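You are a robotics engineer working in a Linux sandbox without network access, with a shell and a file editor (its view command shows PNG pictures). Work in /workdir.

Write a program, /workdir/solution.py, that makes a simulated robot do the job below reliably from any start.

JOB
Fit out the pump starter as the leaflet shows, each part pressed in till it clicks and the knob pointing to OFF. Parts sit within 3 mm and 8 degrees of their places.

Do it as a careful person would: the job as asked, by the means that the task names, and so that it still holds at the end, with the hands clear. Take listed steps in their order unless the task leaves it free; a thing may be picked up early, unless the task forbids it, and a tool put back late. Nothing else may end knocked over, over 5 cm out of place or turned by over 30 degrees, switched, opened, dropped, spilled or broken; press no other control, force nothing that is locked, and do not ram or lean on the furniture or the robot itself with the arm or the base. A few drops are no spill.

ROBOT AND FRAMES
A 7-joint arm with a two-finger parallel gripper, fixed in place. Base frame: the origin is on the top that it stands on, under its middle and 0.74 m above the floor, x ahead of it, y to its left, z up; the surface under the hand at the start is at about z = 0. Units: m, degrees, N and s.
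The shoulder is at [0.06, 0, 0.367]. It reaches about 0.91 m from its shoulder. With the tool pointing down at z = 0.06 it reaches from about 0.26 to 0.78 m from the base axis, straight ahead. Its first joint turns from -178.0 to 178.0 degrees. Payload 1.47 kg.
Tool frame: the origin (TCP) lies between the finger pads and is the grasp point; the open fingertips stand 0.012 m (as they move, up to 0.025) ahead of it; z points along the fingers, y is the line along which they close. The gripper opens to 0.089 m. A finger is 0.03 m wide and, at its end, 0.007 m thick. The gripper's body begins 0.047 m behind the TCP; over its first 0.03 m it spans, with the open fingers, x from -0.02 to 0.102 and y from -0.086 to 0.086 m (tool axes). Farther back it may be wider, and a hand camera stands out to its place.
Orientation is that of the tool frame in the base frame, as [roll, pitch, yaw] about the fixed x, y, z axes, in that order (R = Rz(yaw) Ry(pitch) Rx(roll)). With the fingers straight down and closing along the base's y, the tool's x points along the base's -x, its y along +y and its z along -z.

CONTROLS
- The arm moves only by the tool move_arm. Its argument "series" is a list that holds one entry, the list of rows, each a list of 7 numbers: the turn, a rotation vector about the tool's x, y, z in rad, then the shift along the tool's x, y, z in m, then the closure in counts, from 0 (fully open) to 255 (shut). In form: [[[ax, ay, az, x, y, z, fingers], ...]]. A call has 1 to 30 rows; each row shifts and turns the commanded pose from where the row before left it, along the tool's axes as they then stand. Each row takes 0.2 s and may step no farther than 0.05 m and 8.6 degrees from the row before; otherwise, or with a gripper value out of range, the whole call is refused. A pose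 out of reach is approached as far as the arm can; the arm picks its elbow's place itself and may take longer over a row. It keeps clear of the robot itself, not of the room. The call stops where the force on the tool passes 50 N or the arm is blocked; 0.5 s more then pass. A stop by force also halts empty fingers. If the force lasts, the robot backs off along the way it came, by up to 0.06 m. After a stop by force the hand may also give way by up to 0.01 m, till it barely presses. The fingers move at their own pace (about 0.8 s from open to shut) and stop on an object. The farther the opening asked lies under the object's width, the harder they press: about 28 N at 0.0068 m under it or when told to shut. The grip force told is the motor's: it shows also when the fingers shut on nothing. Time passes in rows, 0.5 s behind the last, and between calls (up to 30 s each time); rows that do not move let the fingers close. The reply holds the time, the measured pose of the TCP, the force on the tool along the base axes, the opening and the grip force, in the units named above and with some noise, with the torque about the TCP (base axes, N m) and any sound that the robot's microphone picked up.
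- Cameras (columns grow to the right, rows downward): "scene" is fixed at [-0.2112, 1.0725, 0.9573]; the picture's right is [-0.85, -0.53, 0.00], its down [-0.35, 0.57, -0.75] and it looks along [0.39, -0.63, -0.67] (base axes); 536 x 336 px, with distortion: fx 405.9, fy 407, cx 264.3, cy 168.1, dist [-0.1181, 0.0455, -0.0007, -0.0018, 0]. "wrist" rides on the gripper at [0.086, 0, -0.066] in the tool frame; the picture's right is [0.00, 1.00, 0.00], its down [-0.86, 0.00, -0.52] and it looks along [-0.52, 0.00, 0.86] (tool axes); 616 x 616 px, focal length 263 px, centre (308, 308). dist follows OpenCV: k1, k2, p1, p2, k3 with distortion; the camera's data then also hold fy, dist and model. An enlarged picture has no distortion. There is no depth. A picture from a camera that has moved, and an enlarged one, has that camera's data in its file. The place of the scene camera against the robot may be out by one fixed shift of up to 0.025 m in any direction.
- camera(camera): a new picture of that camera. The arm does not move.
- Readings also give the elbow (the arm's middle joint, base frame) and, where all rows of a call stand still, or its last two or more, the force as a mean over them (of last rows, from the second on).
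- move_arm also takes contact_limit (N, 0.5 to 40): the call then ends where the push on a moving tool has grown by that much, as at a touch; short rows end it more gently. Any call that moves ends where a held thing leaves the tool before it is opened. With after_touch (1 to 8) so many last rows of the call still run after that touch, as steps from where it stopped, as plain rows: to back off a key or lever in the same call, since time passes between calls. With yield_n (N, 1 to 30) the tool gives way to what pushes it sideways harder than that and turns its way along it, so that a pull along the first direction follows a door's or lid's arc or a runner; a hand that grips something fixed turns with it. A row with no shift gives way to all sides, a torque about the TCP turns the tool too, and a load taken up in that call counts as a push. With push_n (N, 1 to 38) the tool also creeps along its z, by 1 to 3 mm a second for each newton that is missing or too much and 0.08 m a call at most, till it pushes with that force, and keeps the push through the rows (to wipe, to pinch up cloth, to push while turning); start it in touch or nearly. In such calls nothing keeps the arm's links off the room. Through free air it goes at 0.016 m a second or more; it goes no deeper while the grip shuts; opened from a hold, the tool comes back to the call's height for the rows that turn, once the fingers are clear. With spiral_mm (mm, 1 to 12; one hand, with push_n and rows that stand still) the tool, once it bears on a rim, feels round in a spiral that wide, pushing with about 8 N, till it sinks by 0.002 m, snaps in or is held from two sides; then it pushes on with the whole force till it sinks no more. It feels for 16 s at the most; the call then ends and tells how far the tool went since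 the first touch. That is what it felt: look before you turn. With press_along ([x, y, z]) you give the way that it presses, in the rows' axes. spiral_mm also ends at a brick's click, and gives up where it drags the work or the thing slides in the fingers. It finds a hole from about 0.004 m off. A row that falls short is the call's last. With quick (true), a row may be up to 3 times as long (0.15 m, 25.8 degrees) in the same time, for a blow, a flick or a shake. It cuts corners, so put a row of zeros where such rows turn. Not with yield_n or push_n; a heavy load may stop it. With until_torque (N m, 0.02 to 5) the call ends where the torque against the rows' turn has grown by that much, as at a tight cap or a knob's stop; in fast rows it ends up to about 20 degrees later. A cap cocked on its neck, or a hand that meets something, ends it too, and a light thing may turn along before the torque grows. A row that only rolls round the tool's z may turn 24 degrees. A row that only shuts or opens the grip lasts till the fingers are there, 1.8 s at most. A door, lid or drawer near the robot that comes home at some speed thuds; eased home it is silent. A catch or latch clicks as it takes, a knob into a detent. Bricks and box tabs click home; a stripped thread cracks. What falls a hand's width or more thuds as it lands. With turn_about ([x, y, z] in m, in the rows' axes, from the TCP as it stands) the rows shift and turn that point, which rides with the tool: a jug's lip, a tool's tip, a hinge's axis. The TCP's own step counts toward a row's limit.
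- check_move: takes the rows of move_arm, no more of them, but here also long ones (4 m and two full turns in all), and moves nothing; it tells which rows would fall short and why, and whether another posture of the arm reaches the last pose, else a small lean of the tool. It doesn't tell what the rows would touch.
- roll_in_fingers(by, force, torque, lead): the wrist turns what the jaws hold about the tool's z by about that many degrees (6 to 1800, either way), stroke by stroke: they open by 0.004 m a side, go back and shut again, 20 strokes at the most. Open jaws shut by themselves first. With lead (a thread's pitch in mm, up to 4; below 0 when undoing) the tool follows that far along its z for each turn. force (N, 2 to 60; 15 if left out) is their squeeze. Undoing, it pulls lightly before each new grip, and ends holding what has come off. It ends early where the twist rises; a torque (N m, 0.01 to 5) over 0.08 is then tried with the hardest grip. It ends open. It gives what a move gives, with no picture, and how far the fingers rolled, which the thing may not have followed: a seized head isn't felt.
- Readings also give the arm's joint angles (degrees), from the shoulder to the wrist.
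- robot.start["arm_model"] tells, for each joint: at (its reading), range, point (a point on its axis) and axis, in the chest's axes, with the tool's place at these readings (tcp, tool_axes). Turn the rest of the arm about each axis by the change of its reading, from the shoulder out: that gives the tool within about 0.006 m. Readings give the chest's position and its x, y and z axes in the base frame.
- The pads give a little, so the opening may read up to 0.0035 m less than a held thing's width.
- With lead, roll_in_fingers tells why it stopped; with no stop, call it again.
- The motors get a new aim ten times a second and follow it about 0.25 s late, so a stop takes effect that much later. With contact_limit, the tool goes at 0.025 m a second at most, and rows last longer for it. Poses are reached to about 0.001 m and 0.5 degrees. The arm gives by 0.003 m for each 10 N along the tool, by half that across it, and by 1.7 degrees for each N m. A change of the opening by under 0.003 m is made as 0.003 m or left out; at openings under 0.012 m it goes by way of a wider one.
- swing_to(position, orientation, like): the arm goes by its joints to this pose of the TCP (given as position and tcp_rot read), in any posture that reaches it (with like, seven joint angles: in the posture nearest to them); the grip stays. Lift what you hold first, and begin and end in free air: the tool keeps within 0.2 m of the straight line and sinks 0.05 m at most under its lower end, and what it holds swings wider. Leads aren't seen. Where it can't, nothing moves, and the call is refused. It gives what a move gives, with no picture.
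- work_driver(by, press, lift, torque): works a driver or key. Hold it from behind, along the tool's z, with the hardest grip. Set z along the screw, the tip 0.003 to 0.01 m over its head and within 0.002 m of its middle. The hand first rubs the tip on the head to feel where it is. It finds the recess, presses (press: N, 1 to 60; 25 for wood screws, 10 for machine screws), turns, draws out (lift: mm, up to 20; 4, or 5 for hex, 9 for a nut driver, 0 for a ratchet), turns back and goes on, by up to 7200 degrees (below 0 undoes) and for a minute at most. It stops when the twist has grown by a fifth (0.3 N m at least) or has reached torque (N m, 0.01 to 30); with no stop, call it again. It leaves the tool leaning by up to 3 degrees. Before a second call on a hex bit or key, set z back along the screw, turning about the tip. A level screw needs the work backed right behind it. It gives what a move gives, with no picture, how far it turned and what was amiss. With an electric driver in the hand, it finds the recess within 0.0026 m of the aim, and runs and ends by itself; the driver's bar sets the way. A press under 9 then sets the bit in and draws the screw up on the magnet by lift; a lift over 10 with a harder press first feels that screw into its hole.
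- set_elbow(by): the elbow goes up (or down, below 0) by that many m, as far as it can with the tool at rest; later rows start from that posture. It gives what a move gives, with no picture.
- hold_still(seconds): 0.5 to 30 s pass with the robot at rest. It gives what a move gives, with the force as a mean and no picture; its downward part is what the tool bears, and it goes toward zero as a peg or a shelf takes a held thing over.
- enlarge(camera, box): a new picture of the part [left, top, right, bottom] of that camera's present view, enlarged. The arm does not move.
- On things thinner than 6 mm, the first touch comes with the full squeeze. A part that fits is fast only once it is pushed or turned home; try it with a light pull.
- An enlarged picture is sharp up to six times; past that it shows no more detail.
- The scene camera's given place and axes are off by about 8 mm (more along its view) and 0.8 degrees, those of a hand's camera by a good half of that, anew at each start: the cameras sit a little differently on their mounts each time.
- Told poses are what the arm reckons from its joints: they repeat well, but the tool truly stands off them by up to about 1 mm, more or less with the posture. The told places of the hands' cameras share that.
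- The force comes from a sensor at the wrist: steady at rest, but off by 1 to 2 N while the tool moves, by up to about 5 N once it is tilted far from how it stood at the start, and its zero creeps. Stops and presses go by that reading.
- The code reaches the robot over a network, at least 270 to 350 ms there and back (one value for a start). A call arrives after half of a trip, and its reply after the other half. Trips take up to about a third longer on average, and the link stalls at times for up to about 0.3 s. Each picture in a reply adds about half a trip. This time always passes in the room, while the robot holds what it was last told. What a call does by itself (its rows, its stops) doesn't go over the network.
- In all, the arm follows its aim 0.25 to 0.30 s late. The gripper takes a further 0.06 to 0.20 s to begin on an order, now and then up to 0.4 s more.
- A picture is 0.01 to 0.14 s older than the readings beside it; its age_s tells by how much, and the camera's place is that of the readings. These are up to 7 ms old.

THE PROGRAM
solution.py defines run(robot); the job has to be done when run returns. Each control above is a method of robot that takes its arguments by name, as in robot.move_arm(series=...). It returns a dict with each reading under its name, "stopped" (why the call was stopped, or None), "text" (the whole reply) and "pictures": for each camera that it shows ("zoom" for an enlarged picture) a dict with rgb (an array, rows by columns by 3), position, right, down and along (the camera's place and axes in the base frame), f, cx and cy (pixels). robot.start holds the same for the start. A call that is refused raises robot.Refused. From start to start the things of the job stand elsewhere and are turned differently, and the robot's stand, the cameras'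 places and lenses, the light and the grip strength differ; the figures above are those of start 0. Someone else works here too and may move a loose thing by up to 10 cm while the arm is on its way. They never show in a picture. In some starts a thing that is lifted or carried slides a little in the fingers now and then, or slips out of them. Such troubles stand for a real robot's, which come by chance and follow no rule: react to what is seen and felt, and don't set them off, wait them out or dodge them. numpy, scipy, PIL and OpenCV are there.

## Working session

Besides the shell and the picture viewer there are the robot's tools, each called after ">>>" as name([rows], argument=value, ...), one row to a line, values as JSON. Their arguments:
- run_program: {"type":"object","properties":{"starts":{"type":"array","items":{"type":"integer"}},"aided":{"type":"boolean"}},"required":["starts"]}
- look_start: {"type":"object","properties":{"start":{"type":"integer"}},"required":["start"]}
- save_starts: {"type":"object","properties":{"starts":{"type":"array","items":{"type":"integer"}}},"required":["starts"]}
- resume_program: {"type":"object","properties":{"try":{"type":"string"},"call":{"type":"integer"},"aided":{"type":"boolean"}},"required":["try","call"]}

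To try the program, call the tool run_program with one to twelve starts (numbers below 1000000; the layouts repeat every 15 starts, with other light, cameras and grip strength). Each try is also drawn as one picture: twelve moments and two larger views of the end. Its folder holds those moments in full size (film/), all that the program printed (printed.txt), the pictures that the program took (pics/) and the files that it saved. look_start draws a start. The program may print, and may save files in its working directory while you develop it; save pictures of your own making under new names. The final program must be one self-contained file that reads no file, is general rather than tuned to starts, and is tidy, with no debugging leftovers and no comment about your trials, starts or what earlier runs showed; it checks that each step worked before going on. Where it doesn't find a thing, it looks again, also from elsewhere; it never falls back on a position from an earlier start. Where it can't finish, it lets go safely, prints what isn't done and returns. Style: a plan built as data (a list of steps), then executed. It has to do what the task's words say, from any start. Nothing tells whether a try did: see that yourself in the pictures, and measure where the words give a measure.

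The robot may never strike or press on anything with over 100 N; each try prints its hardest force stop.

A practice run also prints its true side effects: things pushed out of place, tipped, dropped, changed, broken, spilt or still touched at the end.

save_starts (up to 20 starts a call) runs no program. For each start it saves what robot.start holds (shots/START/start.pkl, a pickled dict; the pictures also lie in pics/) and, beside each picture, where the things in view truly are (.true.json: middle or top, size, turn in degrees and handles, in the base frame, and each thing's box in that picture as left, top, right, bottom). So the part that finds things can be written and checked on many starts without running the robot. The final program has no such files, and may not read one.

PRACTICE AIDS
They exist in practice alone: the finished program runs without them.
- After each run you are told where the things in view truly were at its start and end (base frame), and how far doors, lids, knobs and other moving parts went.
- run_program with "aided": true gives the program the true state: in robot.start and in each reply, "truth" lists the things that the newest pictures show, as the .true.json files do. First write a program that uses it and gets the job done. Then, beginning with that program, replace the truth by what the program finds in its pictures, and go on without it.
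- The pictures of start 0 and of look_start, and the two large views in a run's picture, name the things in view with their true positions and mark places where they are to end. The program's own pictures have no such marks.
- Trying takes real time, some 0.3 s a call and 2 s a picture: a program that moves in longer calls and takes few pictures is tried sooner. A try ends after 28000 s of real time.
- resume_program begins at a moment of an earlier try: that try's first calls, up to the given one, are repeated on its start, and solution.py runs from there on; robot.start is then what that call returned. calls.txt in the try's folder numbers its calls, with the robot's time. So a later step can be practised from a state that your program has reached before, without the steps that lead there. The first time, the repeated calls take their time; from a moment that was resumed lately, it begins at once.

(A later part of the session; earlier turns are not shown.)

```bash
cd /workdir; wc -l src/*.py dev/*.py; cat src/a_head.py src/b_shapes.py src/c_things.py
```

```text
    87 src/a_head.py
    86 src/b_shapes.py
   156 src/c_things.py
   192 src/d_view.py
   274 src/e_find.py
   123 src/f_arm.py
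   332 src/g_room.py
    82 src/h_hand.py
   203 src/i_scout.py
   125 src/j_job.py
    59 dev/L.py
    43 dev/cal1.py
    19 dev/cal2.py
    23 dev/cal3.py
    37 dev/cal4.py
    12 dev/e1.py
    23 dev/e2.py
    27 dev/e3.py
    17 dev/e4.py
    23 dev/e5.py
    19 dev/e6.py
     6 dev/ed.py
    45 dev/kin0.py
    36 dev/lib0.py
    11 dev/mont.py
    30 dev/t1.py
     9 dev/t10.py
    13 dev/t11.py
     8 dev/t12.py
     8 dev/t13.py
    24 dev/t14.py
    16 dev/t15.py
    11 dev/t16.py
     7 dev/t2.py
    37 dev/t3.py
    15 dev/t4.py
    26 dev/t5.py
    15 dev/t6.py
     6 dev/t7.py
     9 dev/t8.py
    30 dev/t9.py
    53 dev/trace.py
    15 dev/v0.py
  2392 total
"""Fit out the pump starter as its leaflet shows.

The hand camera is calibrated on the starter's base, and every thing is found by fitting a
model of its shape to pictures. A part that lies on its side is stood up on a free spot of the
bench, taken from above, looked at in the fingers and pressed home. The cover and the knob follow.
"""
import copy
import itertools
import math
from dataclasses import dataclass, field

import cv2
import numpy as np
from scipy import ndimage, optimize
from scipy.spatial import ConvexHull
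from scipy.spatial.transform import Rotation

MM = 1e-3
X, Y, Z = np.eye(3)


# ---------------------------------------------------------------------------------------------
# Poses (4 x 4 matrices)
# ---------------------------------------------------------------------------------------------

def unit(v):
    return v / max(np.linalg.norm(v), 1e-12)


def turn_by(rotvec):
    return cv2.Rodrigues(np.asarray(rotvec, float))[0]


def turn_of(rot):
    return Rotation.from_matrix(rot).as_rotvec()


def turn(axis, degrees):
    return turn_by(np.asarray(axis, float) * math.radians(degrees))


def pose(place=(0, 0, 0), rot=np.eye(3)):
    out = np.eye(4)
    out[:3, :3], out[:3, 3] = rot, place
    return out


def inverse(frame):
    return pose(-frame[:3, :3].T @ frame[:3, 3], frame[:3, :3].T)


def carry(frame, points):
    return np.asarray(points, float) @ frame[:3, :3].T + frame[:3, 3]


def shifted(frame, by):
    return pose(frame[:3, 3] + by, frame[:3, :3])


def nudged(frame, step):
    """The pose shifted by step[:3] and turned by step[3:] about its own origin."""
    return pose(frame[:3, 3] + step[:3], turn_by(step[3:]) @ frame[:3, :3])


def step_between(a, b):
    return np.r_[b[:3, 3] - a[:3, 3], turn_of(b[:3, :3] @ a[:3, :3].T)]


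def gap_between(a, b):
    """Distance (m) and angle (degrees) between two poses."""
    step = step_between(a, b)
    return np.linalg.norm(step[:3]), math.degrees(np.linalg.norm(step[3:]))


def heading(v):
    return math.degrees(math.atan2(v[1], v[0]))


def angle_between(a, b):
    return math.degrees(math.acos(np.clip(unit(a) @ unit(b), -1, 1)))


def spread(shift_mm, turn_degrees):
    """Standard deviations of a pose: three shifts and three turns."""
    return np.r_[np.broadcast_to(shift_mm, 3) * MM, np.radians(np.broadcast_to(turn_degrees, 3))]


# ---------------------------------------------------------------------------------------------
# Shapes (given in mm, kept in m)
# ---------------------------------------------------------------------------------------------

class Solid:
    """A convex piece of a thing."""

    def __init__(self, points_mm, paint=None, outlined=True, turned=False):
        hull = ConvexHull(np.asarray(points_mm, float) * MM)
        self.paint, self.outlined, self.turned = paint, outlined, turned
        self.corners = hull.points[hull.vertices]
        _, first = np.unique(hull.equations.round(6), axis=0, return_index=True)
        self.planes = hull.equations[first]
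        face, side = np.nonzero(hull.neighbors > np.arange(len(hull.neighbors))[:, None])
        normals = np.stack([hull.equations[face, :3], hull.equations[hull.neighbors[face, side], :3]], 1)
        ends = np.stack([hull.simplices[face, (side + 1) % 3], hull.simplices[face, (side + 2) % 3]], 1)
        bent = (normals[:, 0] * normals[:, 1]).sum(1) < 0.9999
        self.edges, self.edge_normals = hull.points[ends[bent]], normals[bent]

    def outline(self, eye):
        facing = (self.edge_normals * (eye - self.edges[:, :1])).sum(2) > 0
        return self.edges[facing[:, 0] != facing[:, 1]]

    def hides(self, points, eye, grow=-0.15 * MM):
        """Which points have this solid between themselves and the eye."""
        near = points @ self.planes[:, :3].T + self.planes[:, 3] - grow
        far = eye @ self.planes[:, :3].T + self.planes[:, 3] - grow
        cut = near / np.where(np.abs(near - far) < 1e-12, 1e-12, near - far)
        enter = np.where(near > 0, np.where(far < 0, cut, 2), 0).max(1)
        leave = np.where((far > 0) & (near <= 0), cut, 1).min(1)
        return enter < leave


def block(size, z, paint=None, at=(0, 0), rounding=0, outlined=True):
    """A box of that size in x and y between the two heights z, with rounded edges if asked."""
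    half = np.array([size[0], size[1], z[1] - z[0]]) / 2 - rounding
    bulge = [rounding * unit(np.array(v)) for v in itertools.product((0, 1.0), repeat=3) if any(v)]
    middle = np.array([*at, (z[0] + z[1]) / 2])
    points = [middle + (half + b) * s for s in itertools.product((-1, 1), repeat=3) for b in bulge]
    return Solid(np.unique(points, axis=0), paint, outlined)


def circle(diameter, z, at=(0, 0), sides=32):
    a = np.linspace(0, 2 * np.pi, sides, endpoint=False)
    return np.c_[at[0] + diameter / 2 * np.cos(a), at[1] + diameter / 2 * np.sin(a), np.full(sides, z)]


def rectangle(size, z, at=(0, 0)):
    return np.array([[at[0] + sx * size[0] / 2, at[1] + sy * size[1] / 2, z]
                     for sx, sy in ((-1, -1), (1, -1), (1, 1), (-1, 1))])


def lathe(profile, paint=None, at=(0, 0), sides=32):
    """A turned piece from its (diameter, height) pairs."""
    return Solid(np.vstack([circle(d, z, at, sides) for d, z in profile]), paint, turned=True)


class Shape:
    """Solids, and lines on them where the colour changes: (closed polygon, the way it faces)."""

    def __init__(self, solids, lines=()):
        self.solids = solids
        self.lines = [(np.stack([p, np.roll(p, -1, 0)], 1) * MM, facing) for p, facing in lines]
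        self.corners = np.vstack([s.corners for s in solids])
        self.low, self.high = self.corners.min(0), self.corners.max(0)
        self.middle = (self.low + self.high) / 2
        self.radius = np.linalg.norm(self.corners - self.middle, axis=1).max()

    def contour(self, eye, spacing):
        """Points on the edges that the eye sees, and the edges' directions there."""
        edges = [s.outline(eye) for s in self.solids if s.outlined]
        edges += [e for e, facing in self.lines if facing is None or unit(eye - e[0, 0]) @ facing > 0.2]
        edges = np.concatenate(edges)
        along = edges[:, 1] - edges[:, 0]
        length = np.linalg.norm(along, axis=1)
        run = np.cumsum(length)
        marks = np.arange(spacing / 2, run[-1], spacing)
        k = np.searchsorted(run, marks)
        points = edges[k, 1] - along[k] * ((run[k] - marks) / length[k])[:, None]
        seen = ~self.hides(points, eye)
        return points[seen], (along[k] / length[k, None])[seen]

    def hides(self, points, eye, grow=-0.15 * MM):
        return np.any([s.hides(points, eye, grow) for s in self.solids], axis=0)


# ---------------------------------------------------------------------------------------------
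# The starter and its parts. In the starter's frame x runs towards the switch, y towards the
# row of capacitors. A part's origin lies under its middle when it stands as it is fitted.
# ---------------------------------------------------------------------------------------------

CUPS = {"black": ((-84, 36), 43, 30), "silver": ((-28, 36), 35, 28)}  # place, diameter, height
RELAY_AT, TRIP_AT, SHAFT_AT = (25, 36), (81, 36), (91, -32)
RELAY_PINS = [(x, y) for x in (-9, 9) for y in (-6, 6)]
TRIP_PINS = [(-10, -7), (10, -7), (0, 8)]
LINKS_AT = {"red": (-17, -31), "yellow": (17, -31), "blue": (51, -31)}
FUSES_AT = [(-94, -31), (-58, -31)]
OFF_LABEL, ON_LABEL = ((22, 11), (91, 2)), ((18, 11), (59, -32))  # size, place on the cover


def starter_shape():
    solids = [block((240, 150), (0, 8)), block((25.5, 25.5), (8, 29.7), at=SHAFT_AT, rounding=1.5),
              lathe([(15.7, 30), (15.7, 35.7)], at=SHAFT_AT),
              lathe([(6, 35), (6, 79), (4, 80)], at=SHAFT_AT, sides=16)]
    solids += [block((3, 142), (8, 20), at=(x, 0), outlined=False) for x in (-114.5, 114.5)]
    solids += [block((232, 3), (8, 20), at=(0, y), outlined=False) for y in (-69.5, 69.5)]
    solids += [lathe([(d - 0.2, 8.5), (d - 0.2, top)], at=at) for at, d, top in CUPS.values()]
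    lines = []
    for at, pins, hole in ((RELAY_AT, RELAY_PINS, 5.5), (TRIP_AT, TRIP_PINS, 5.2)):
        solids.append(block((36, 30), (8, 22), at=at, outlined=False))
        lines += [(rectangle((36, 30), 22, at), Z)] + [(circle(hole, 22, np.add(at, p)), Z) for p in pins]
    for at in LINKS_AT.values():
        solids.append(block((18.8, 31.8), (9, 22), at=at))
        lines.append((rectangle((11.5, 24.5), 22, at), Z))
    for x, y in FUSES_AT:
        solids.append(block((22, 60), (8, 12.4), at=(x, y)))
        solids += [block((1.5, 8.6), (13, 26), at=(x + a, y + b)) for a in (-8.45, 8.45) for b in (-20, 20)]
        solids += [block((14, 3), (12, 21), at=(x, y + b), outlined=False) for b in (-28, 28)]
    return Shape(solids, lines)


def pins_at(places):
    return [lathe([(3, 0), (5, 1), (5, 10)], "gold", at, sides=10) for at in places]


def can_shape(diameter, height, paint):
    return Shape([lathe([(diameter - 3, 0), (diameter, 1.5), (diameter, height - 1.5), (diameter - 3, height)],
                        paint)])


def link_shape(paint):
    foot = np.vstack([rectangle((9.2, 22.2), 0), rectangle((11, 24), 0.9), rectangle((11, 24), 10)])
    return Shape([block((14, 30), (10, 28), paint, rounding=1.4), Solid(foot, "black")])


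def fuse_shape():
    cuts = ((-25.5, -15.5, "white"), (-15.5, -3, "white"), (-3, 3, "green"), (3, 15.5, "white"),
            (15.5, 25.5, "white"))
    return Shape([lathe([(14.2, a), (14.2, b)], paint, sides=24) for a, b, paint in cuts])


STARTER = starter_shape()
RELAY = Shape([block((29, 22), (15, 44), "orange", rounding=1.2), block((29.6, 23), (10, 15), "black", rounding=0.4),
               *pins_at(RELAY_PINS)])
TRIP = Shape([block((32, 26), (10, 37), "green", rounding=1.3), lathe([(9, 37), (9, 42)], "red", (0, 5), sides=20),
              *pins_at(TRIP_PINS)])
KNOB = Shape([lathe([(26, 0), (26, 15), (24, 16)], "black", sides=28),
              block((6, 8), (10, 16), "black", (0, 14), rounding=1), block((2.2, 17), (16, 16.2), "white", (0, 8.5))])
COVER = Shape([block((240, 150), (0, 63)), block((69, 15), (62, 80), rounding=1.5)],
              [(rectangle((228, 138), 63), Z), (circle(24, 63.2, SHAFT_AT), Z), (circle(10, 63.2, SHAFT_AT), Z)]
              + [(rectangle(size, 63.1, at), Z) for size, at in (OFF_LABEL, ON_LABEL)])
LEAFLET, LEAFLET_SLOPE = Shape([block((424, 330), (-10, 0), at=(0, 163))]), turn(X, 54)
WALL, WALL_BEHIND_LEAFLET = Shape([block((3000, 400), (0, 2000), at=(0, 200))]), 0.19
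STAND = Shape([block((280, 380), (65, 100), at=(0, 60)), lathe([(150, 100), (150, 440)], at=(60, 0)),
               lathe([(150, 0), (150, 65)], at=(0, 0)), lathe([(80, 100), (80, 1400)], at=(-110, 210))])


UPRIGHT, UPSIDE_DOWN, ON_BACK, ON_FRONT = np.eye(3), turn(X, 180), turn(X, 90), turn(X, -90)
ON_LEFT, ON_RIGHT = turn(Y, -90), turn(Y, 90)
HALF_TURNS = [np.eye(3), turn(Z, 180)]
ANY_TURN = [turn(Z, a) for a in range(0, 360, 15)]


@dataclass(eq=False)
class Kind:
    shape: Shape
    paint: str  # the colour it is spotted by
    patch: tuple  # least and most area of that colour, mm^2
    rests: list  # the ways it can lie on the bench
    grips: dict  # axis that the jaws close along -> (width, low and high corner of what they bear on)
    alike: list  # the turns that leave it looking the same
    travel: float  # from first meeting its socket to home, mm
    tips: float  # how far above its origin the fingertips stay when it goes in, mm
    closing: np.ndarray = None  # the way that the jaws best close when it goes in
    up: np.ndarray = field(default_factory=lambda: Z)  # its axis that points up when it is fitted
    round: bool = False
    lettered: bool = False  # only the lettering tells its top from its foot

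    def dislike(self, closing):
        return 0 if self.closing is None else 1 - abs(self.closing @ closing)


def body_grips(size, z, axes=(0, 1)):
    corners = np.array([[-size[0] / 2, -size[1] / 2, z[0]], [size[0] / 2, size[1] / 2, z[1]]]) * MM
    return {axis: ((corners[1] - corners[0])[axis], *corners) for axis in axes}


def round_grips(diameter, z):
    across = (diameter * MM, *np.array([[-1, -1, z[0]], [1, 1, z[1]]]) * MM)
    return {0: across, 1: across, **body_grips((0.7 * diameter, 0.7 * diameter), z, (2,))}


def can_kind(diameter, height, paint, patch, travel):
    return Kind(can_shape(diameter, height, paint), paint, patch, [ON_BACK, UPRIGHT],
                round_grips(diameter, (0, height)), ANY_TURN, travel, travel + 7, round=True, lettered=True)


def link_kind(paint):
    return Kind(link_shape(paint), paint, (200, 1300), [ON_RIGHT, UPRIGHT, UPSIDE_DOWN, ON_BACK],
                body_grips((14, 30), (10, 28), (0, 1)) | body_grips((11, 22), (0, 28), (2,)), HALF_TURNS, 10, 14, X)


BLACK_CAN = can_kind(36, 56, "black", (850, 4600), 18)
SILVER_CAN = can_kind(28, 50, "white", (520, 3200), 16)
RELAY_KIND = Kind(RELAY, "orange", (350, 2400), [ON_BACK, UPRIGHT, UPSIDE_DOWN, ON_LEFT],
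                  body_grips((29, 22), (15, 44)), HALF_TURNS, 10, 19, Y)
TRIP_KIND = Kind(TRIP, "green", (500, 2600), [ON_BACK, ON_FRONT, UPRIGHT, UPSIDE_DOWN, ON_LEFT, ON_RIGHT],
                 body_grips((32, 26), (10, 37)), [np.eye(3)], 10, 16, Y)
FUSE_KIND = Kind(fuse_shape(), "green", (20, 260), [ON_BACK], round_grips(14.2, (-25.5, 25.5)),
                 [np.eye(3), turn(Y, 180)], 8, -4.2, X, up=Y, round=True)
KNOB_KIND = Kind(KNOB, "black", (380, 1400), [UPRIGHT, UPSIDE_DOWN, ON_BACK, ON_LEFT, ON_RIGHT],
                 {0: round_grips(26, (0, 16))[0], **body_grips((18, 18), (0, 16), (2,))}, [np.eye(3)], 8, 3.5)
COVER_KIND = Kind(COVER, "grey", (0, 0), [UPRIGHT], body_grips((69, 15), (63, 80), (1,)), [np.eye(3)], 75, 66)


@dataclass(eq=False)
class Part:
    name: str
    kind: Kind
    seat: np.ndarray  # its pose in the starter's frame when it is home
    frame: np.ndarray = None  # its pose when last seen
    fitted: bool = False


def seat_at(at, z, rot=np.eye(3)):
    return pose(np.array([*at, z]) * MM, rot)


def leaflet_parts():
    """The parts in the leaflet's order. At its seat the knob points along y, to the OFF label."""
    return [Part("start capacitor", BLACK_CAN, seat_at(CUPS["black"][0], 12)),
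            Part("run capacitor", SILVER_CAN, seat_at(CUPS["silver"][0], 12)),
            Part("relay", RELAY_KIND, seat_at(RELAY_AT, 12)),
            Part("overload trip", TRIP_KIND, seat_at(TRIP_AT, 12)),
            Part("first fuse", FUSE_KIND, seat_at(FUSES_AT[0], 20, ON_BACK)),
            Part("second fuse", FUSE_KIND, seat_at(FUSES_AT[1], 20, ON_BACK)),
            *[Part(f"{paint} link plug", link_kind(paint), seat_at(LINKS_AT[paint], 12))
              for paint in ("blue", "yellow", "red")],
            Part("cover", COVER_KIND, seat_at((0, 0), 8)),
            Part("knob", KNOB_KIND, seat_at(SHAFT_AT, 72))]
```

```bash
cd /workdir; cat src/d_view.py src/e_find.py
```

```text
# ---------------------------------------------------------------------------------------------
# Pictures and the fitting of shapes to their edges
# ---------------------------------------------------------------------------------------------

class View:
    """A picture with its camera. Screens are (shape, pose) pairs that stand in the way."""

    def __init__(self, picture, mount=np.zeros(6), screens=()):
        self.rgb = np.ascontiguousarray(picture["rgb"])
        self.f = picture["f"]
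        self.centre = np.array([picture["cx"], picture["cy"]]) - 0.5
        if picture.get("dist") is not None:
            plain = np.array([[self.f, 0, self.centre[0]], [0, self.f, self.centre[1]], [0, 0, 1]])
            lens = plain.copy()
            lens[1, 1] = picture.get("fy", self.f)
            self.rgb = cv2.undistort(self.rgb, lens, np.array(picture["dist"], float), None, plain)
        axes = np.column_stack([picture[k] for k in ("right", "down", "along")])
        self.told = pose(picture["position"], Rotation.from_matrix(axes).as_matrix())
        self.size = np.array(self.rgb.shape[1::-1])
        self.screens = list(screens)
        self.remount(mount)
        light = np.log(cv2.GaussianBlur(self.rgb.astype(np.float32), (0, 0), 0.7) + 25)
        self.tones = light @ np.float32([[0.33, 0.9, -0.45], [0.34, -0.9, -0.45], [0.33, 0, 0.9]])

    def remount(self, mount):
        """Correct the told camera pose by a step in the camera's own axes."""
        self.frame = self.told @ pose(mount[:3], turn_by(mount[3:]))
        self.eye = self.frame[:3, 3]

    def project(self, points):
        local = (points - self.eye) @ self.frame[:3, :3]
        return local[..., :2] / np.maximum(local[..., 2:], 1e-3) * self.f + self.centre

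    def on_level(self, pixels, z):
        """Where the rays of these pixels meet the level plane at height z."""
        flat = (np.asarray(pixels, float) - self.centre) / self.f
        rays = np.concatenate([flat, np.ones_like(flat[..., :1])], -1) @ self.frame[:3, :3].T
        return self.eye + rays * (z - self.eye[2]) / np.minimum(rays[..., 2:], -1e-3)

    def scale_at(self, point):
        """Pixels per metre."""
        return self.f / max((point - self.eye) @ self.frame[:3, 2], 0.02)

    def holds(self, pixels, border=0):
        return ((pixels >= border) & (pixels <= self.size - 1 - border)).all(-1)

    def fill(self, mask, solid, frame, value=1):
        """Paint a solid's silhouette into a mask of the picture's size."""
        corners = carry(frame, solid.corners)
        ahead = (corners - self.eye) @ self.frame[:3, 2] > 0.015
        if not ahead.all():
            edges = carry(frame, solid.edges)
            a, b = ((edges - self.eye) @ self.frame[:3, 2] - 0.015).T
            cut = a * b < 0
            crossings = edges[cut, 0] + (edges[cut, 1] - edges[cut, 0]) * (a[cut] / (a - b)[cut])[:, None]
            corners = np.vstack([corners[ahead], crossings])
        if len(corners) > 2:
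            hull = cv2.convexHull(self.project(corners).astype(np.float32))
            cv2.fillConvexPoly(mask, (hull * 8).round().astype(np.int32), value, shift=3)

    def silhouettes(self, things):
        mask = np.zeros(self.rgb.shape[:2], np.uint8)
        for shape, frame in things:
            for solid in shape.solids:
                self.fill(mask, solid, frame)
        return mask

    def cropped(self, point, half_width, scale):
        """A small square view round a point, with that many pixels per metre there."""
        zoom, side = scale / self.scale_at(point), int(2 * half_width * scale)
        corner = self.project(point) * zoom - (side - 1) / 2
        warp = np.c_[zoom * np.eye(2), -corner]
        crop = copy.copy(self)
        crop.rgb = cv2.warpAffine(cv2.GaussianBlur(self.rgb, (0, 0), max(0.4 / zoom, 0.3)), warp, (side, side))
        crop.f, crop.centre, crop.size = self.f * zoom, self.centre * zoom - corner, np.array([side, side])
        crop.tones = None
        return crop

    def screened(self, points):
        hidden = np.zeros(len(points), bool)
        for shape, frame in self.screens:
            back = inverse(frame)
            hidden |= shape.hides(carry(back, points), carry(back, self.eye), grow=0.8 * MM)
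        return hidden


class EdgeMatch:
    """The steps of colour that a view shows across a shape's expected contour."""
    CHOICES = 3

    def __init__(self, view, shape, frame, reach):
        scale = view.scale_at(carry(frame, shape.middle))
        spacing = max(3 / scale, shape.radius / 32)
        points, along = shape.contour(carry(inverse(frame), view.eye), spacing)
        world = carry(frame, points)
        pixels = view.project(world)
        tangent = view.project(carry(frame, points + along * 1e-4)) - pixels
        speed = np.linalg.norm(tangent, axis=1)
        keep = view.holds(pixels, 4) & (speed > 0.2e-4 * scale) & ~view.screened(world)
        self.view, self.scale, self.points, self.pixels = view, scale, points[keep], pixels[keep]
        self.seen = keep.mean() if len(keep) else 0
        tangent = tangent[keep] / speed[keep, None]
        self.normals = tangent[:, ::-1] * [1, -1]
        self.offsets = self.strength = np.zeros((0, self.CHOICES))
        if keep.any():
            self.scan(tangent, max(3, int(reach * scale + 1)))

    def scan(self, tangent, half):
        across = np.arange(-half - 2, half + 3)
        grid = (self.pixels[:, None, None] + self.normals[:, None, None] * across[:, None]
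                + tangent[:, None, None] * np.array([-1.5, 0, 1.5])[:, None, None]).astype(np.float32)
        strips = cv2.remap(self.view.tones, grid.reshape(len(grid), -1, 2), None, cv2.INTER_LINEAR,
                           borderMode=cv2.BORDER_REPLICATE).reshape(len(grid), 3, -1, 3).mean(1)
        slope = np.linalg.norm(strips[:, 2:] - strips[:, :-2], axis=2)
        before, here, after = slope[:, :-2], slope[:, 1:-1], slope[:, 2:]
        peaks = np.where((here > before) & (here >= after) & (here > 0.035), here, 0)
        place = across[2:-2] + 0.5 * (after - before) / np.maximum(2 * here - before - after, 1e-6)
        best = np.argsort(-peaks, axis=1)[:, :self.CHOICES]
        self.offsets = np.take_along_axis(place, best, 1)
        peaks = np.take_along_axis(peaks, best, 1)
        self.strength = np.minimum(peaks / 0.12, 1) * peaks / np.maximum(peaks[:, :1], 1e-6)

    def moved(self, frame):
        """How far the contour has moved across itself at this pose, in pixels."""
        return ((self.view.project(carry(frame, self.points)) - self.pixels) * self.normals).sum(1)

    def misses(self, frame, tolerance):
        """For each point: the way to its likeliest step (m) and the trust in that step."""
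        ways = (self.offsets - self.moved(frame)[:, None]) / self.scale
        trust = self.strength / (1 + (ways / max(tolerance, 0.7 / self.scale)) ** 2) ** 2
        k = trust.argmax(1)[:, None]
        return np.take_along_axis(ways, k, 1)[:, 0], np.take_along_axis(trust, k, 1)[:, 0]

    def slopes(self, frame):
        """How the contour moves (m) with a step of the thing, and with a step of the camera."""
        camera = self.view.frame[:3, :3]
        world = carry(frame, self.points)
        local = (world - self.view.eye) @ camera
        pull = np.c_[self.normals, -(self.normals * local[:, :2]).sum(1) / local[:, 2]]
        pull *= self.view.f / self.scale / local[:, 2:]
        outer = pull @ camera.T
        return np.c_[outer, np.cross(world - frame[:3, 3], outer)], -np.c_[pull, np.cross(local, pull)]


@dataclass
class Fit:
    frame: np.ndarray
    agreement: float  # the share of the visible contour that lies on an edge of the pictures
    seen: float  # the share of the contour that is in view
    mount: np.ndarray = None


EDGE_NOISE = 0.5 * MM


def fit_edges(shape, frame, views, leeway, reaches_mm=(5, 2.5, 1.2, 0.7), expected=None, axes=np.eye(3),
              mount=None):
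    """Move the shape till its contour lies on the views' edges.

    leeway is how far the pose may lie from the expected one, along the given axes. Given a mount,
    the correction of the camera's place on the hand is fitted too.
    """
    expected = frame if expected is None else expected
    n = 6 if mount is None else 12
    basis = np.eye(12)
    basis[:3, :3] = basis[3:6, 3:6] = axes
    stiffness = (basis @ np.diag(1 / np.r_[leeway, spread(6, 0.6)] ** 2) @ basis.T)[:n, :n]
    for reach in np.array(reaches_mm) * MM:
        matches = [EdgeMatch(view, shape, frame, reach) for view in views]
        for tolerance in reach * np.array([1, 0.7, 0.5, 0.35, 0.3]):
            off = np.r_[step_between(expected, frame), () if mount is None else mount]
            normal, pull = stiffness.copy(), -stiffness @ off
            for match in matches:
                ways, trust = match.misses(frame, tolerance)
                slopes = np.hstack(match.slopes(frame))[:, :n]
                weight = trust / (EDGE_NOISE ** 2 + (1.5 / match.scale) ** 2)
                normal += slopes.T @ (slopes * weight[:, None])
                pull += slopes.T @ (ways * weight)
            step = np.linalg.solve(normal, pull)
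            frame = nudged(frame, step[:6])
            if mount is not None:
                mount = mount + step[6:]
                for view in views:
                    view.remount(mount)
    on_edge = []
    for match in matches:
        ways, trust = match.misses(frame, 0.5 * MM)
        on_edge.append((np.abs(ways) < 0.25 * MM + 0.7 / match.scale) & (trust > 0.1))
    on_edge = np.concatenate(on_edge)
    return Fit(frame, on_edge.mean() if len(on_edge) > 15 else 0.0, max(m.seen for m in matches), mount)


# ---------------------------------------------------------------------------------------------
# Finding things by their colours, which are judged against the bench's own
# ---------------------------------------------------------------------------------------------

ON_BENCH = spread([6, 6, 0.7], [0.7, 0.7, 12])
PAINT_WEIGHTS = {"gold": 2.0, "red": 2.0}
UNSEEN = 0.7  # what a point that is out of view counts for


def ramp(value, low, high):
    return np.clip((value - low) / (high - low), 0, 1)


def log_colour(rgb):
    return np.log(rgb.astype(np.float32) + 8)


def bench_colour(rgb, guess=None):
    """The bench's colour in a picture: near the guess, or else the warmest widespread tint."""
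    light = log_colour(cv2.blur(rgb, (3, 3))[::2, ::2]).reshape(-1, 3)
    light = light[(light.mean(1) > math.log(70)) & (light.max(1) < math.log(258))]
    if len(light) < 50:
        return guess
    tint = light - light.mean(1, keepdims=True)
    if guess is None:
        order = np.argsort(tint[:, 0] - tint[:, 2])
        guess = np.median(light[order[int(0.7 * len(order)):int(0.95 * len(order))]], 0)
    colour = guess
    for _ in range(2):
        near = np.linalg.norm(tint - (colour - colour.mean()), axis=1) < 0.05
        if near.mean() < 0.04:
            break
        colour = np.median(light[near], 0)
    return colour


def paint_maps(rgb, bench):
    """For each paint, how much each pixel looks like it (0 to 1)."""
    light = log_colour(rgb) - bench.astype(np.float32)
    rg, gb = light[..., 0] - light[..., 1], light[..., 1] - light[..., 2]
    warmth, bright = rg + gb, light.mean(-1)
    dull = ramp(np.abs(rg - gb), 0.26, 0.16) * ramp(warmth, -0.65, -0.5)
    grey = dull * ramp(warmth, -0.09, -0.17)
    valid = rgb.any(-1)
    maps = {
        "red": ramp(rg, 0.2, 0.35) * ramp(rg - 1.6 * gb, 0, 0.15),
        "orange": ramp(warmth, 0.13, 0.25) * ramp(rg - 0.2 * gb, -0.03, 0.04) * ramp(rg - 1.6 * gb, 0.15, 0),
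        "yellow": ramp(gb, 0.17, 0.3) * ramp(rg - 0.2 * gb, 0.05, -0.03) * ramp(rg, -0.35, -0.22),
        "gold": ramp(gb, 0.12, 0.25) * ramp(rg - 0.45 * gb, 0.05, -0.03) * ramp(rg, -0.35, -0.2),
        "green": ramp(gb - rg, 0.18, 0.34) * ramp(rg, -0.17, -0.28),
        "blue": ramp(gb, -0.22, -0.35) * ramp(warmth, -0.5, -0.65),
        "grey": grey,
        "white": np.maximum(grey * ramp(bright, -0.3, -0.05),
                            dull * ramp(bright - 2 * warmth, 0.4, 0.55) * ramp(bright, 0.1, 0.2)),
        "black": np.maximum(grey * ramp(bright, 0.05, -0.2),
                            dull * ramp(bright + 4 * warmth, -0.9, -1.3) * ramp(bright, -0.4, -0.7)),
        "bench": ramp(np.abs(warmth), 0.17, 0.1) * ramp(np.abs(rg - gb), 0.2, 0.12) * ramp(bright, -1.3, -0.9)
        * ramp(bright, 0.42, 0.3),
    }
    return {name: (m * valid).astype(np.float32) for name, m in maps.items()}


class Grid:
    """A level raster over the arm's reach; rows run along y, columns along x."""
    CORNER, SIZE = np.array([-0.3, -0.85]), np.array([1.35, 1.7])

    def __init__(self, pitch):
        self.pitch = pitch
        self.shape = tuple((self.SIZE[::-1] / pitch).astype(int))
        self.xy = np.moveaxis(np.indices(self.shape)[::-1], 0, -1) * pitch + self.CORNER

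    def cells(self, xy):
        index = np.round((np.asarray(xy)[..., :2] - self.CORNER) / self.pitch).astype(int)
        return np.clip(index[..., 1], 0, self.shape[0] - 1), np.clip(index[..., 0], 0, self.shape[1] - 1)

    def rectify(self, view, z, hidden=()):
        """The view as if all it shows lay at height z; black where it shows nothing of that level."""
        rgb = np.maximum(view.rgb, 1) * (view.silhouettes([*view.screens, *hidden]) == 0)[..., None]
        points = np.dstack([self.xy, np.full(self.shape, z)])
        pixels = view.project(points).astype(np.float32)
        steep = view.eye[2] - z > 0.42 * np.linalg.norm(points - view.eye, axis=2)
        whole = cv2.remap(rgb.any(2).astype(np.float32), pixels, None, cv2.INTER_LINEAR) > 0.99
        return cv2.remap(rgb, pixels, None, cv2.INTER_LINEAR) * (steep & whole)[..., None]


def best_placement(maps, grid, pattern, headings):
    """Where a pattern of (map, weight, points in mm) matches the maps best: (score, pose)."""
    rows, columns = np.nonzero(sum(maps[name] for name, _, _ in pattern) > 0)
    if not len(rows):
        return 0.0, np.eye(4)
    window = np.s_[rows.min():rows.max() + 1, columns.min():columns.max() + 1]
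    height, width = grid.xy[window].shape[:2]
    pad = int(max(np.linalg.norm(points, axis=1).max() for _, _, points in pattern) * MM / grid.pitch) + 2
    padded = {name: np.pad(maps[name][window], pad) for name, _, _ in pattern}
    best = (-np.inf, None)
    for a in headings:
        rot, total = turn(Z, a), np.zeros((height, width), np.float32)
        for name, weight, points in pattern:
            for dx, dy in np.round(np.array(points) @ rot[:2, :2].T * MM / grid.pitch).astype(int) + pad:
                cv2.scaleAdd(padded[name][dy:dy + height, dx:dx + width], weight / len(points), total, total)
        if total.max() > best[0]:
            cell = np.unravel_index(total.argmax(), total.shape)
            best = (float(total.max()), pose([*grid.xy[window][cell], 0], rot))
    return best


def ring_points(size, count):
    corners = rectangle(size, 0)[:, :2]
    return np.vstack([np.linspace(a, b, count, endpoint=False) for a, b in zip(corners, np.roll(corners, -1, 0))])


def spot_starter(view, bench):
    """The starter's rough pose, from the pattern of its sockets."""
    grid = Grid(3 * MM)
    maps = paint_maps(grid.rectify(view, 0.02), bench)
    maps = {name: cv2.GaussianBlur(m, (0, 0), 1) for name, m in maps.items()}
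    pattern = [(paint, 0.2, [np.add(at, d) for d in ((-7, 0), (7, 0), (0, -13), (0, 13))])
               for paint, at in LINKS_AT.items()]
    pattern += [("green", 0.15, ring_points((20, 16), 1) + TRIP_AT),
                ("black", 0.15, [np.add(at, (0, d)) for at, _, _ in CUPS.values() for d in (-14, 14)] + FUSES_AT),
                ("grey", 0.1, ring_points((200, 120), 3))]
    return best_placement(maps, grid, pattern, range(0, 360, 4))


def spot_cover(view, bench, hidden):
    """The cover's rough pose, from its grey frame and handle and its two labels."""
    grid = Grid(2.5 * MM)
    rgb = grid.rectify(view, 0.063, hidden)
    maps = paint_maps(rgb, bench)
    light = log_colour(rgb).mean(2)
    spots = cv2.morphologyEx(light, cv2.MORPH_TOPHAT, np.ones((9, 9))) * (maps["white"] > 0.3)
    maps["label"] = cv2.dilate(ramp(spots, 0.1, 0.3), np.ones((3, 3)))
    maps["frame"] = cv2.dilate(maps["grey"], np.ones((2, 2)))
    maps = {name: cv2.GaussianBlur(maps[name], (0, 0), 0.8) for name in ("label", "frame", "bench")}
    pattern = [("frame", 0.5, ring_points((234, 144), 6)), ("bench", 0.25, ring_points((256, 166), 4)),
               ("label", 0.25, [np.add(at, (d, 0)) for _, at in (OFF_LABEL, ON_LABEL) for d in (-6, 6)])]
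    return best_placement(maps, grid, pattern, range(0, 360, 3))


def spot_leaflet(view, bench, starter):
    """The leaflet's pose behind the starter: its paper begins along a line on the bench."""
    maps = paint_maps(view.rgb, bench)
    seen = view.silhouettes(view.screens) == 0
    paper, wood = (cv2.blur(np.where(seen, maps[name], np.float32(UNSEEN)), (3, 3)) for name in ("white", "bench"))
    foot = np.linspace(-0.2, 0.2, 15)
    inside = [(x, 0.006, 0) for x in foot] + [(x, y, 0) for x in (-0.204, 0.204) for y in (0.03, 0.06, 0.09)]
    outside = [(x, y, 0) for x in (-0.22, 0.22) for y in (0, 0.02, 0.04)]
    inside = np.array(inside) @ LEAFLET_SLOPE.T
    outside = np.vstack([np.array(outside) @ LEAFLET_SLOPE.T, [(x, -0.008, 0) for x in foot]])
    offsets = np.array([(x, y, 0) for x in np.arange(-0.25, 0.25, 0.005) for y in np.arange(0.08, 0.36, 0.004)])
    places = carry(starter, offsets)
    best = (-np.inf, None)
    for a in np.arange(-30, 30.1, 1.5):
        rot = starter[:3, :3] @ turn(Z, a)
        score = sum(cv2.remap(m, view.project(places[:, None] + points @ rot.T).astype(np.float32), None,
                              cv2.INTER_LINEAR, borderValue=UNSEEN).mean(1) / 2
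                    for m, points in ((paper, inside), (wood, outside)))
        if score.max() > best[0]:
            best = (float(score.max()), pose(places[score.argmax()], rot))
    return best


def backdrop(leaflet):
    """The leaflet and the wall behind it, which need not be quite square to it."""
    return [(LEAFLET, leaflet @ pose(rot=LEAFLET_SLOPE))] + [
        (WALL, leaflet @ pose([0, WALL_BEHIND_LEAFLET, 0], turn(Z, a))) for a in (-6, 6)]


def patches_of(kind, maps, grid):
    """The places of the patches of colour that could be a part of this kind, likeliest first."""
    mask = (maps[kind.paint] > 0.5).astype(np.uint8)
    if kind.paint in ("black", "white"):
        mask = cv2.morphologyEx(mask, cv2.MORPH_CLOSE, np.ones((3, 3)))
        mask = cv2.morphologyEx(mask, cv2.MORPH_OPEN, np.ones((5, 5)))
    _, _, stats, middles = cv2.connectedComponentsWithStats(mask)
    areas = stats[:, cv2.CC_STAT_AREA] * (grid.pitch / MM) ** 2
    lengths = stats[:, 2:4].max(1) * grid.pitch
    good = [k for k in range(1, len(areas))
            if kind.patch[0] < areas[k] < kind.patch[1] and lengths[k] < 3.2 * kind.shape.radius]
    good.sort(key=lambda k: abs(math.log(areas[k] ** 2 / kind.patch[0] / kind.patch[1])))
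    return [np.r_[middles[k] * grid.pitch + grid.CORNER, 0.015] for k in good]


class PaintMatch:
    """Compares drawings of a shape with the colours round a place in a view."""

    def __init__(self, view, shape, point, bench, scale=1000.0, search=0.02):
        self.shape, self.scale = shape, scale
        self.crop = view.cropped(point, shape.radius * 1.15 + search, scale)
        maps = paint_maps(self.crop.rgb, bench_colour(self.crop.rgb, bench))
        seen = self.crop.rgb.any(2) & (self.crop.silhouettes(view.screens) == 0)
        self.paints = sorted({s.paint for s in shape.solids})
        self.evidence = []
        for paint in self.paints:
            like = np.maximum(maps[paint], 0.5 * maps["grey"]) if len(self.paints) == 1 else maps[paint]
            weight = 1 if len(self.paints) == 1 or paint == shape.solids[0].paint else PAINT_WEIGHTS.get(paint, 1)
            self.evidence.append(((like * (weight + 0.5) - 0.5 - 0.3 * maps["bench"]) * seen).astype(np.float32))
        self.seen = seen

    def draw(self, frame):
        """The pieces are stacked along the shape's z, so they are painted from the far end."""
        eye = carry(inverse(frame), self.crop.eye)[2]
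        labels = np.zeros(self.seen.shape, np.uint8)
        for solid in sorted(self.shape.solids, key=lambda s: -np.abs(eye - np.clip(
                eye, s.corners[:, 2].min(), s.corners[:, 2].max()))):
            self.crop.fill(labels, solid, frame, self.paints.index(solid.paint) + 1)
        return labels

    def score(self, frame):
        """The area (mm^2) that agrees less the area that does not, and its share of the drawing."""
        labels = self.draw(frame)
        total = sum(float(e[labels == k + 1].sum()) for k, e in enumerate(self.evidence))
        return total / (self.scale * MM) ** 2, total / max(((labels > 0) & self.seen).sum(), 1)

    def slide(self, frame):
        """The best score that level shifts of this pose get, and the shifted pose."""
        labels = self.draw(frame)
        x, y, w, h = cv2.boundingRect(labels)
        if not w:
            return -np.inf, frame
        scores = sum(cv2.matchTemplate(e, (labels[y:y + h, x:x + w] == k + 1).astype(np.float32), cv2.TM_CCORR)
                     for k, e in enumerate(self.evidence))
        _, best, _, corner = cv2.minMaxLoc(scores)
        middle = carry(frame, self.shape.middle)
        moved = self.crop.on_level(self.crop.project(middle) + np.subtract(corner, (x, y)), middle[2])
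        return best / (self.scale * MM) ** 2, shifted(frame, moved - middle)


def resting(shape, rot, xy, level=0.0):
    """The pose in which the shape, turned so, lies on a level with its middle over xy."""
    return pose([*(xy[:2] - (rot @ shape.middle)[:2]), level - (shape.corners @ rot.T)[:, 2].min()], rot)


def lettering_up(kind, view, frame):
    """The pose of a capacitor, turned end for end if its lettering is at the lower end."""
    radius, height = kind.shape.high[0], kind.shape.high[2]
    eye = carry(inverse(frame), view.eye)
    around = math.atan2(eye[1], eye[0]) + np.radians(np.arange(-70, 71, 2))
    z = np.arange(0.08 * height, 0.92 * height, 0.4 * MM)
    skin = np.stack(np.broadcast_arrays(radius * np.cos(around)[:, None], radius * np.sin(around)[:, None], z), -1)
    world = carry(frame, skin)
    tones = cv2.remap(view.tones[..., 0], view.project(world).astype(np.float32), None, cv2.INTER_LINEAR)
    seen = ~view.screened(world.reshape(-1, 3)).reshape(tones.shape) & view.holds(view.project(world))
    strokes = ramp(np.abs(tones[:, 2:] - tones[:, :-2]), 0.05, 0.2) * (seen[:, 2:] & seen[:, :-2])
    lower, upper = (half.mean() for half in np.array_split(strokes, 2, axis=1))
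    return frame if upper >= lower else frame @ pose([0, 0, height], turn(Y, 180))


def find_part(kind, view, near, bench, level=0.0, leeway=ON_BENCH):
    """The pose of a part that rests near a place: its Fit and the share of colour that agrees."""
    match = PaintMatch(view, kind.shape, near, bench)
    tried = []
    for rest in kind.rests:
        symmetric = kind.round or (len(kind.alike) > 1 and abs(rest[2, 2]) > 0.9)
        headings = [0] if kind.round and abs(rest[2, 2]) > 0.9 else range(0, 180 if symmetric else 360, 10)
        tried += [match.slide(resting(kind.shape, turn(Z, a) @ rest, near, level)) for a in headings]
    tried.sort(key=lambda t: -t[0])
    starts = []
    for score, frame in tried:
        if len(starts) < 5 and score > 0.6 * tried[0][0] and all(gap_between(frame, f)[1] > 25 for f in starts):
            starts.append(frame)
    best = (-np.inf, None, 0.0)
    for frame in starts:
        fit = fit_edges(kind.shape, frame, [view], leeway, (3, 1.5, 0.8))
        area, share = match.score(fit.frame)
        merit = area * (0.5 + fit.agreement)
        if merit > best[0]:
            best = (merit, fit, share)
    _, fit, share = best
    if fit and kind.lettered:
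        fit.frame = lettering_up(kind, view, fit.frame)
    return fit, share
```

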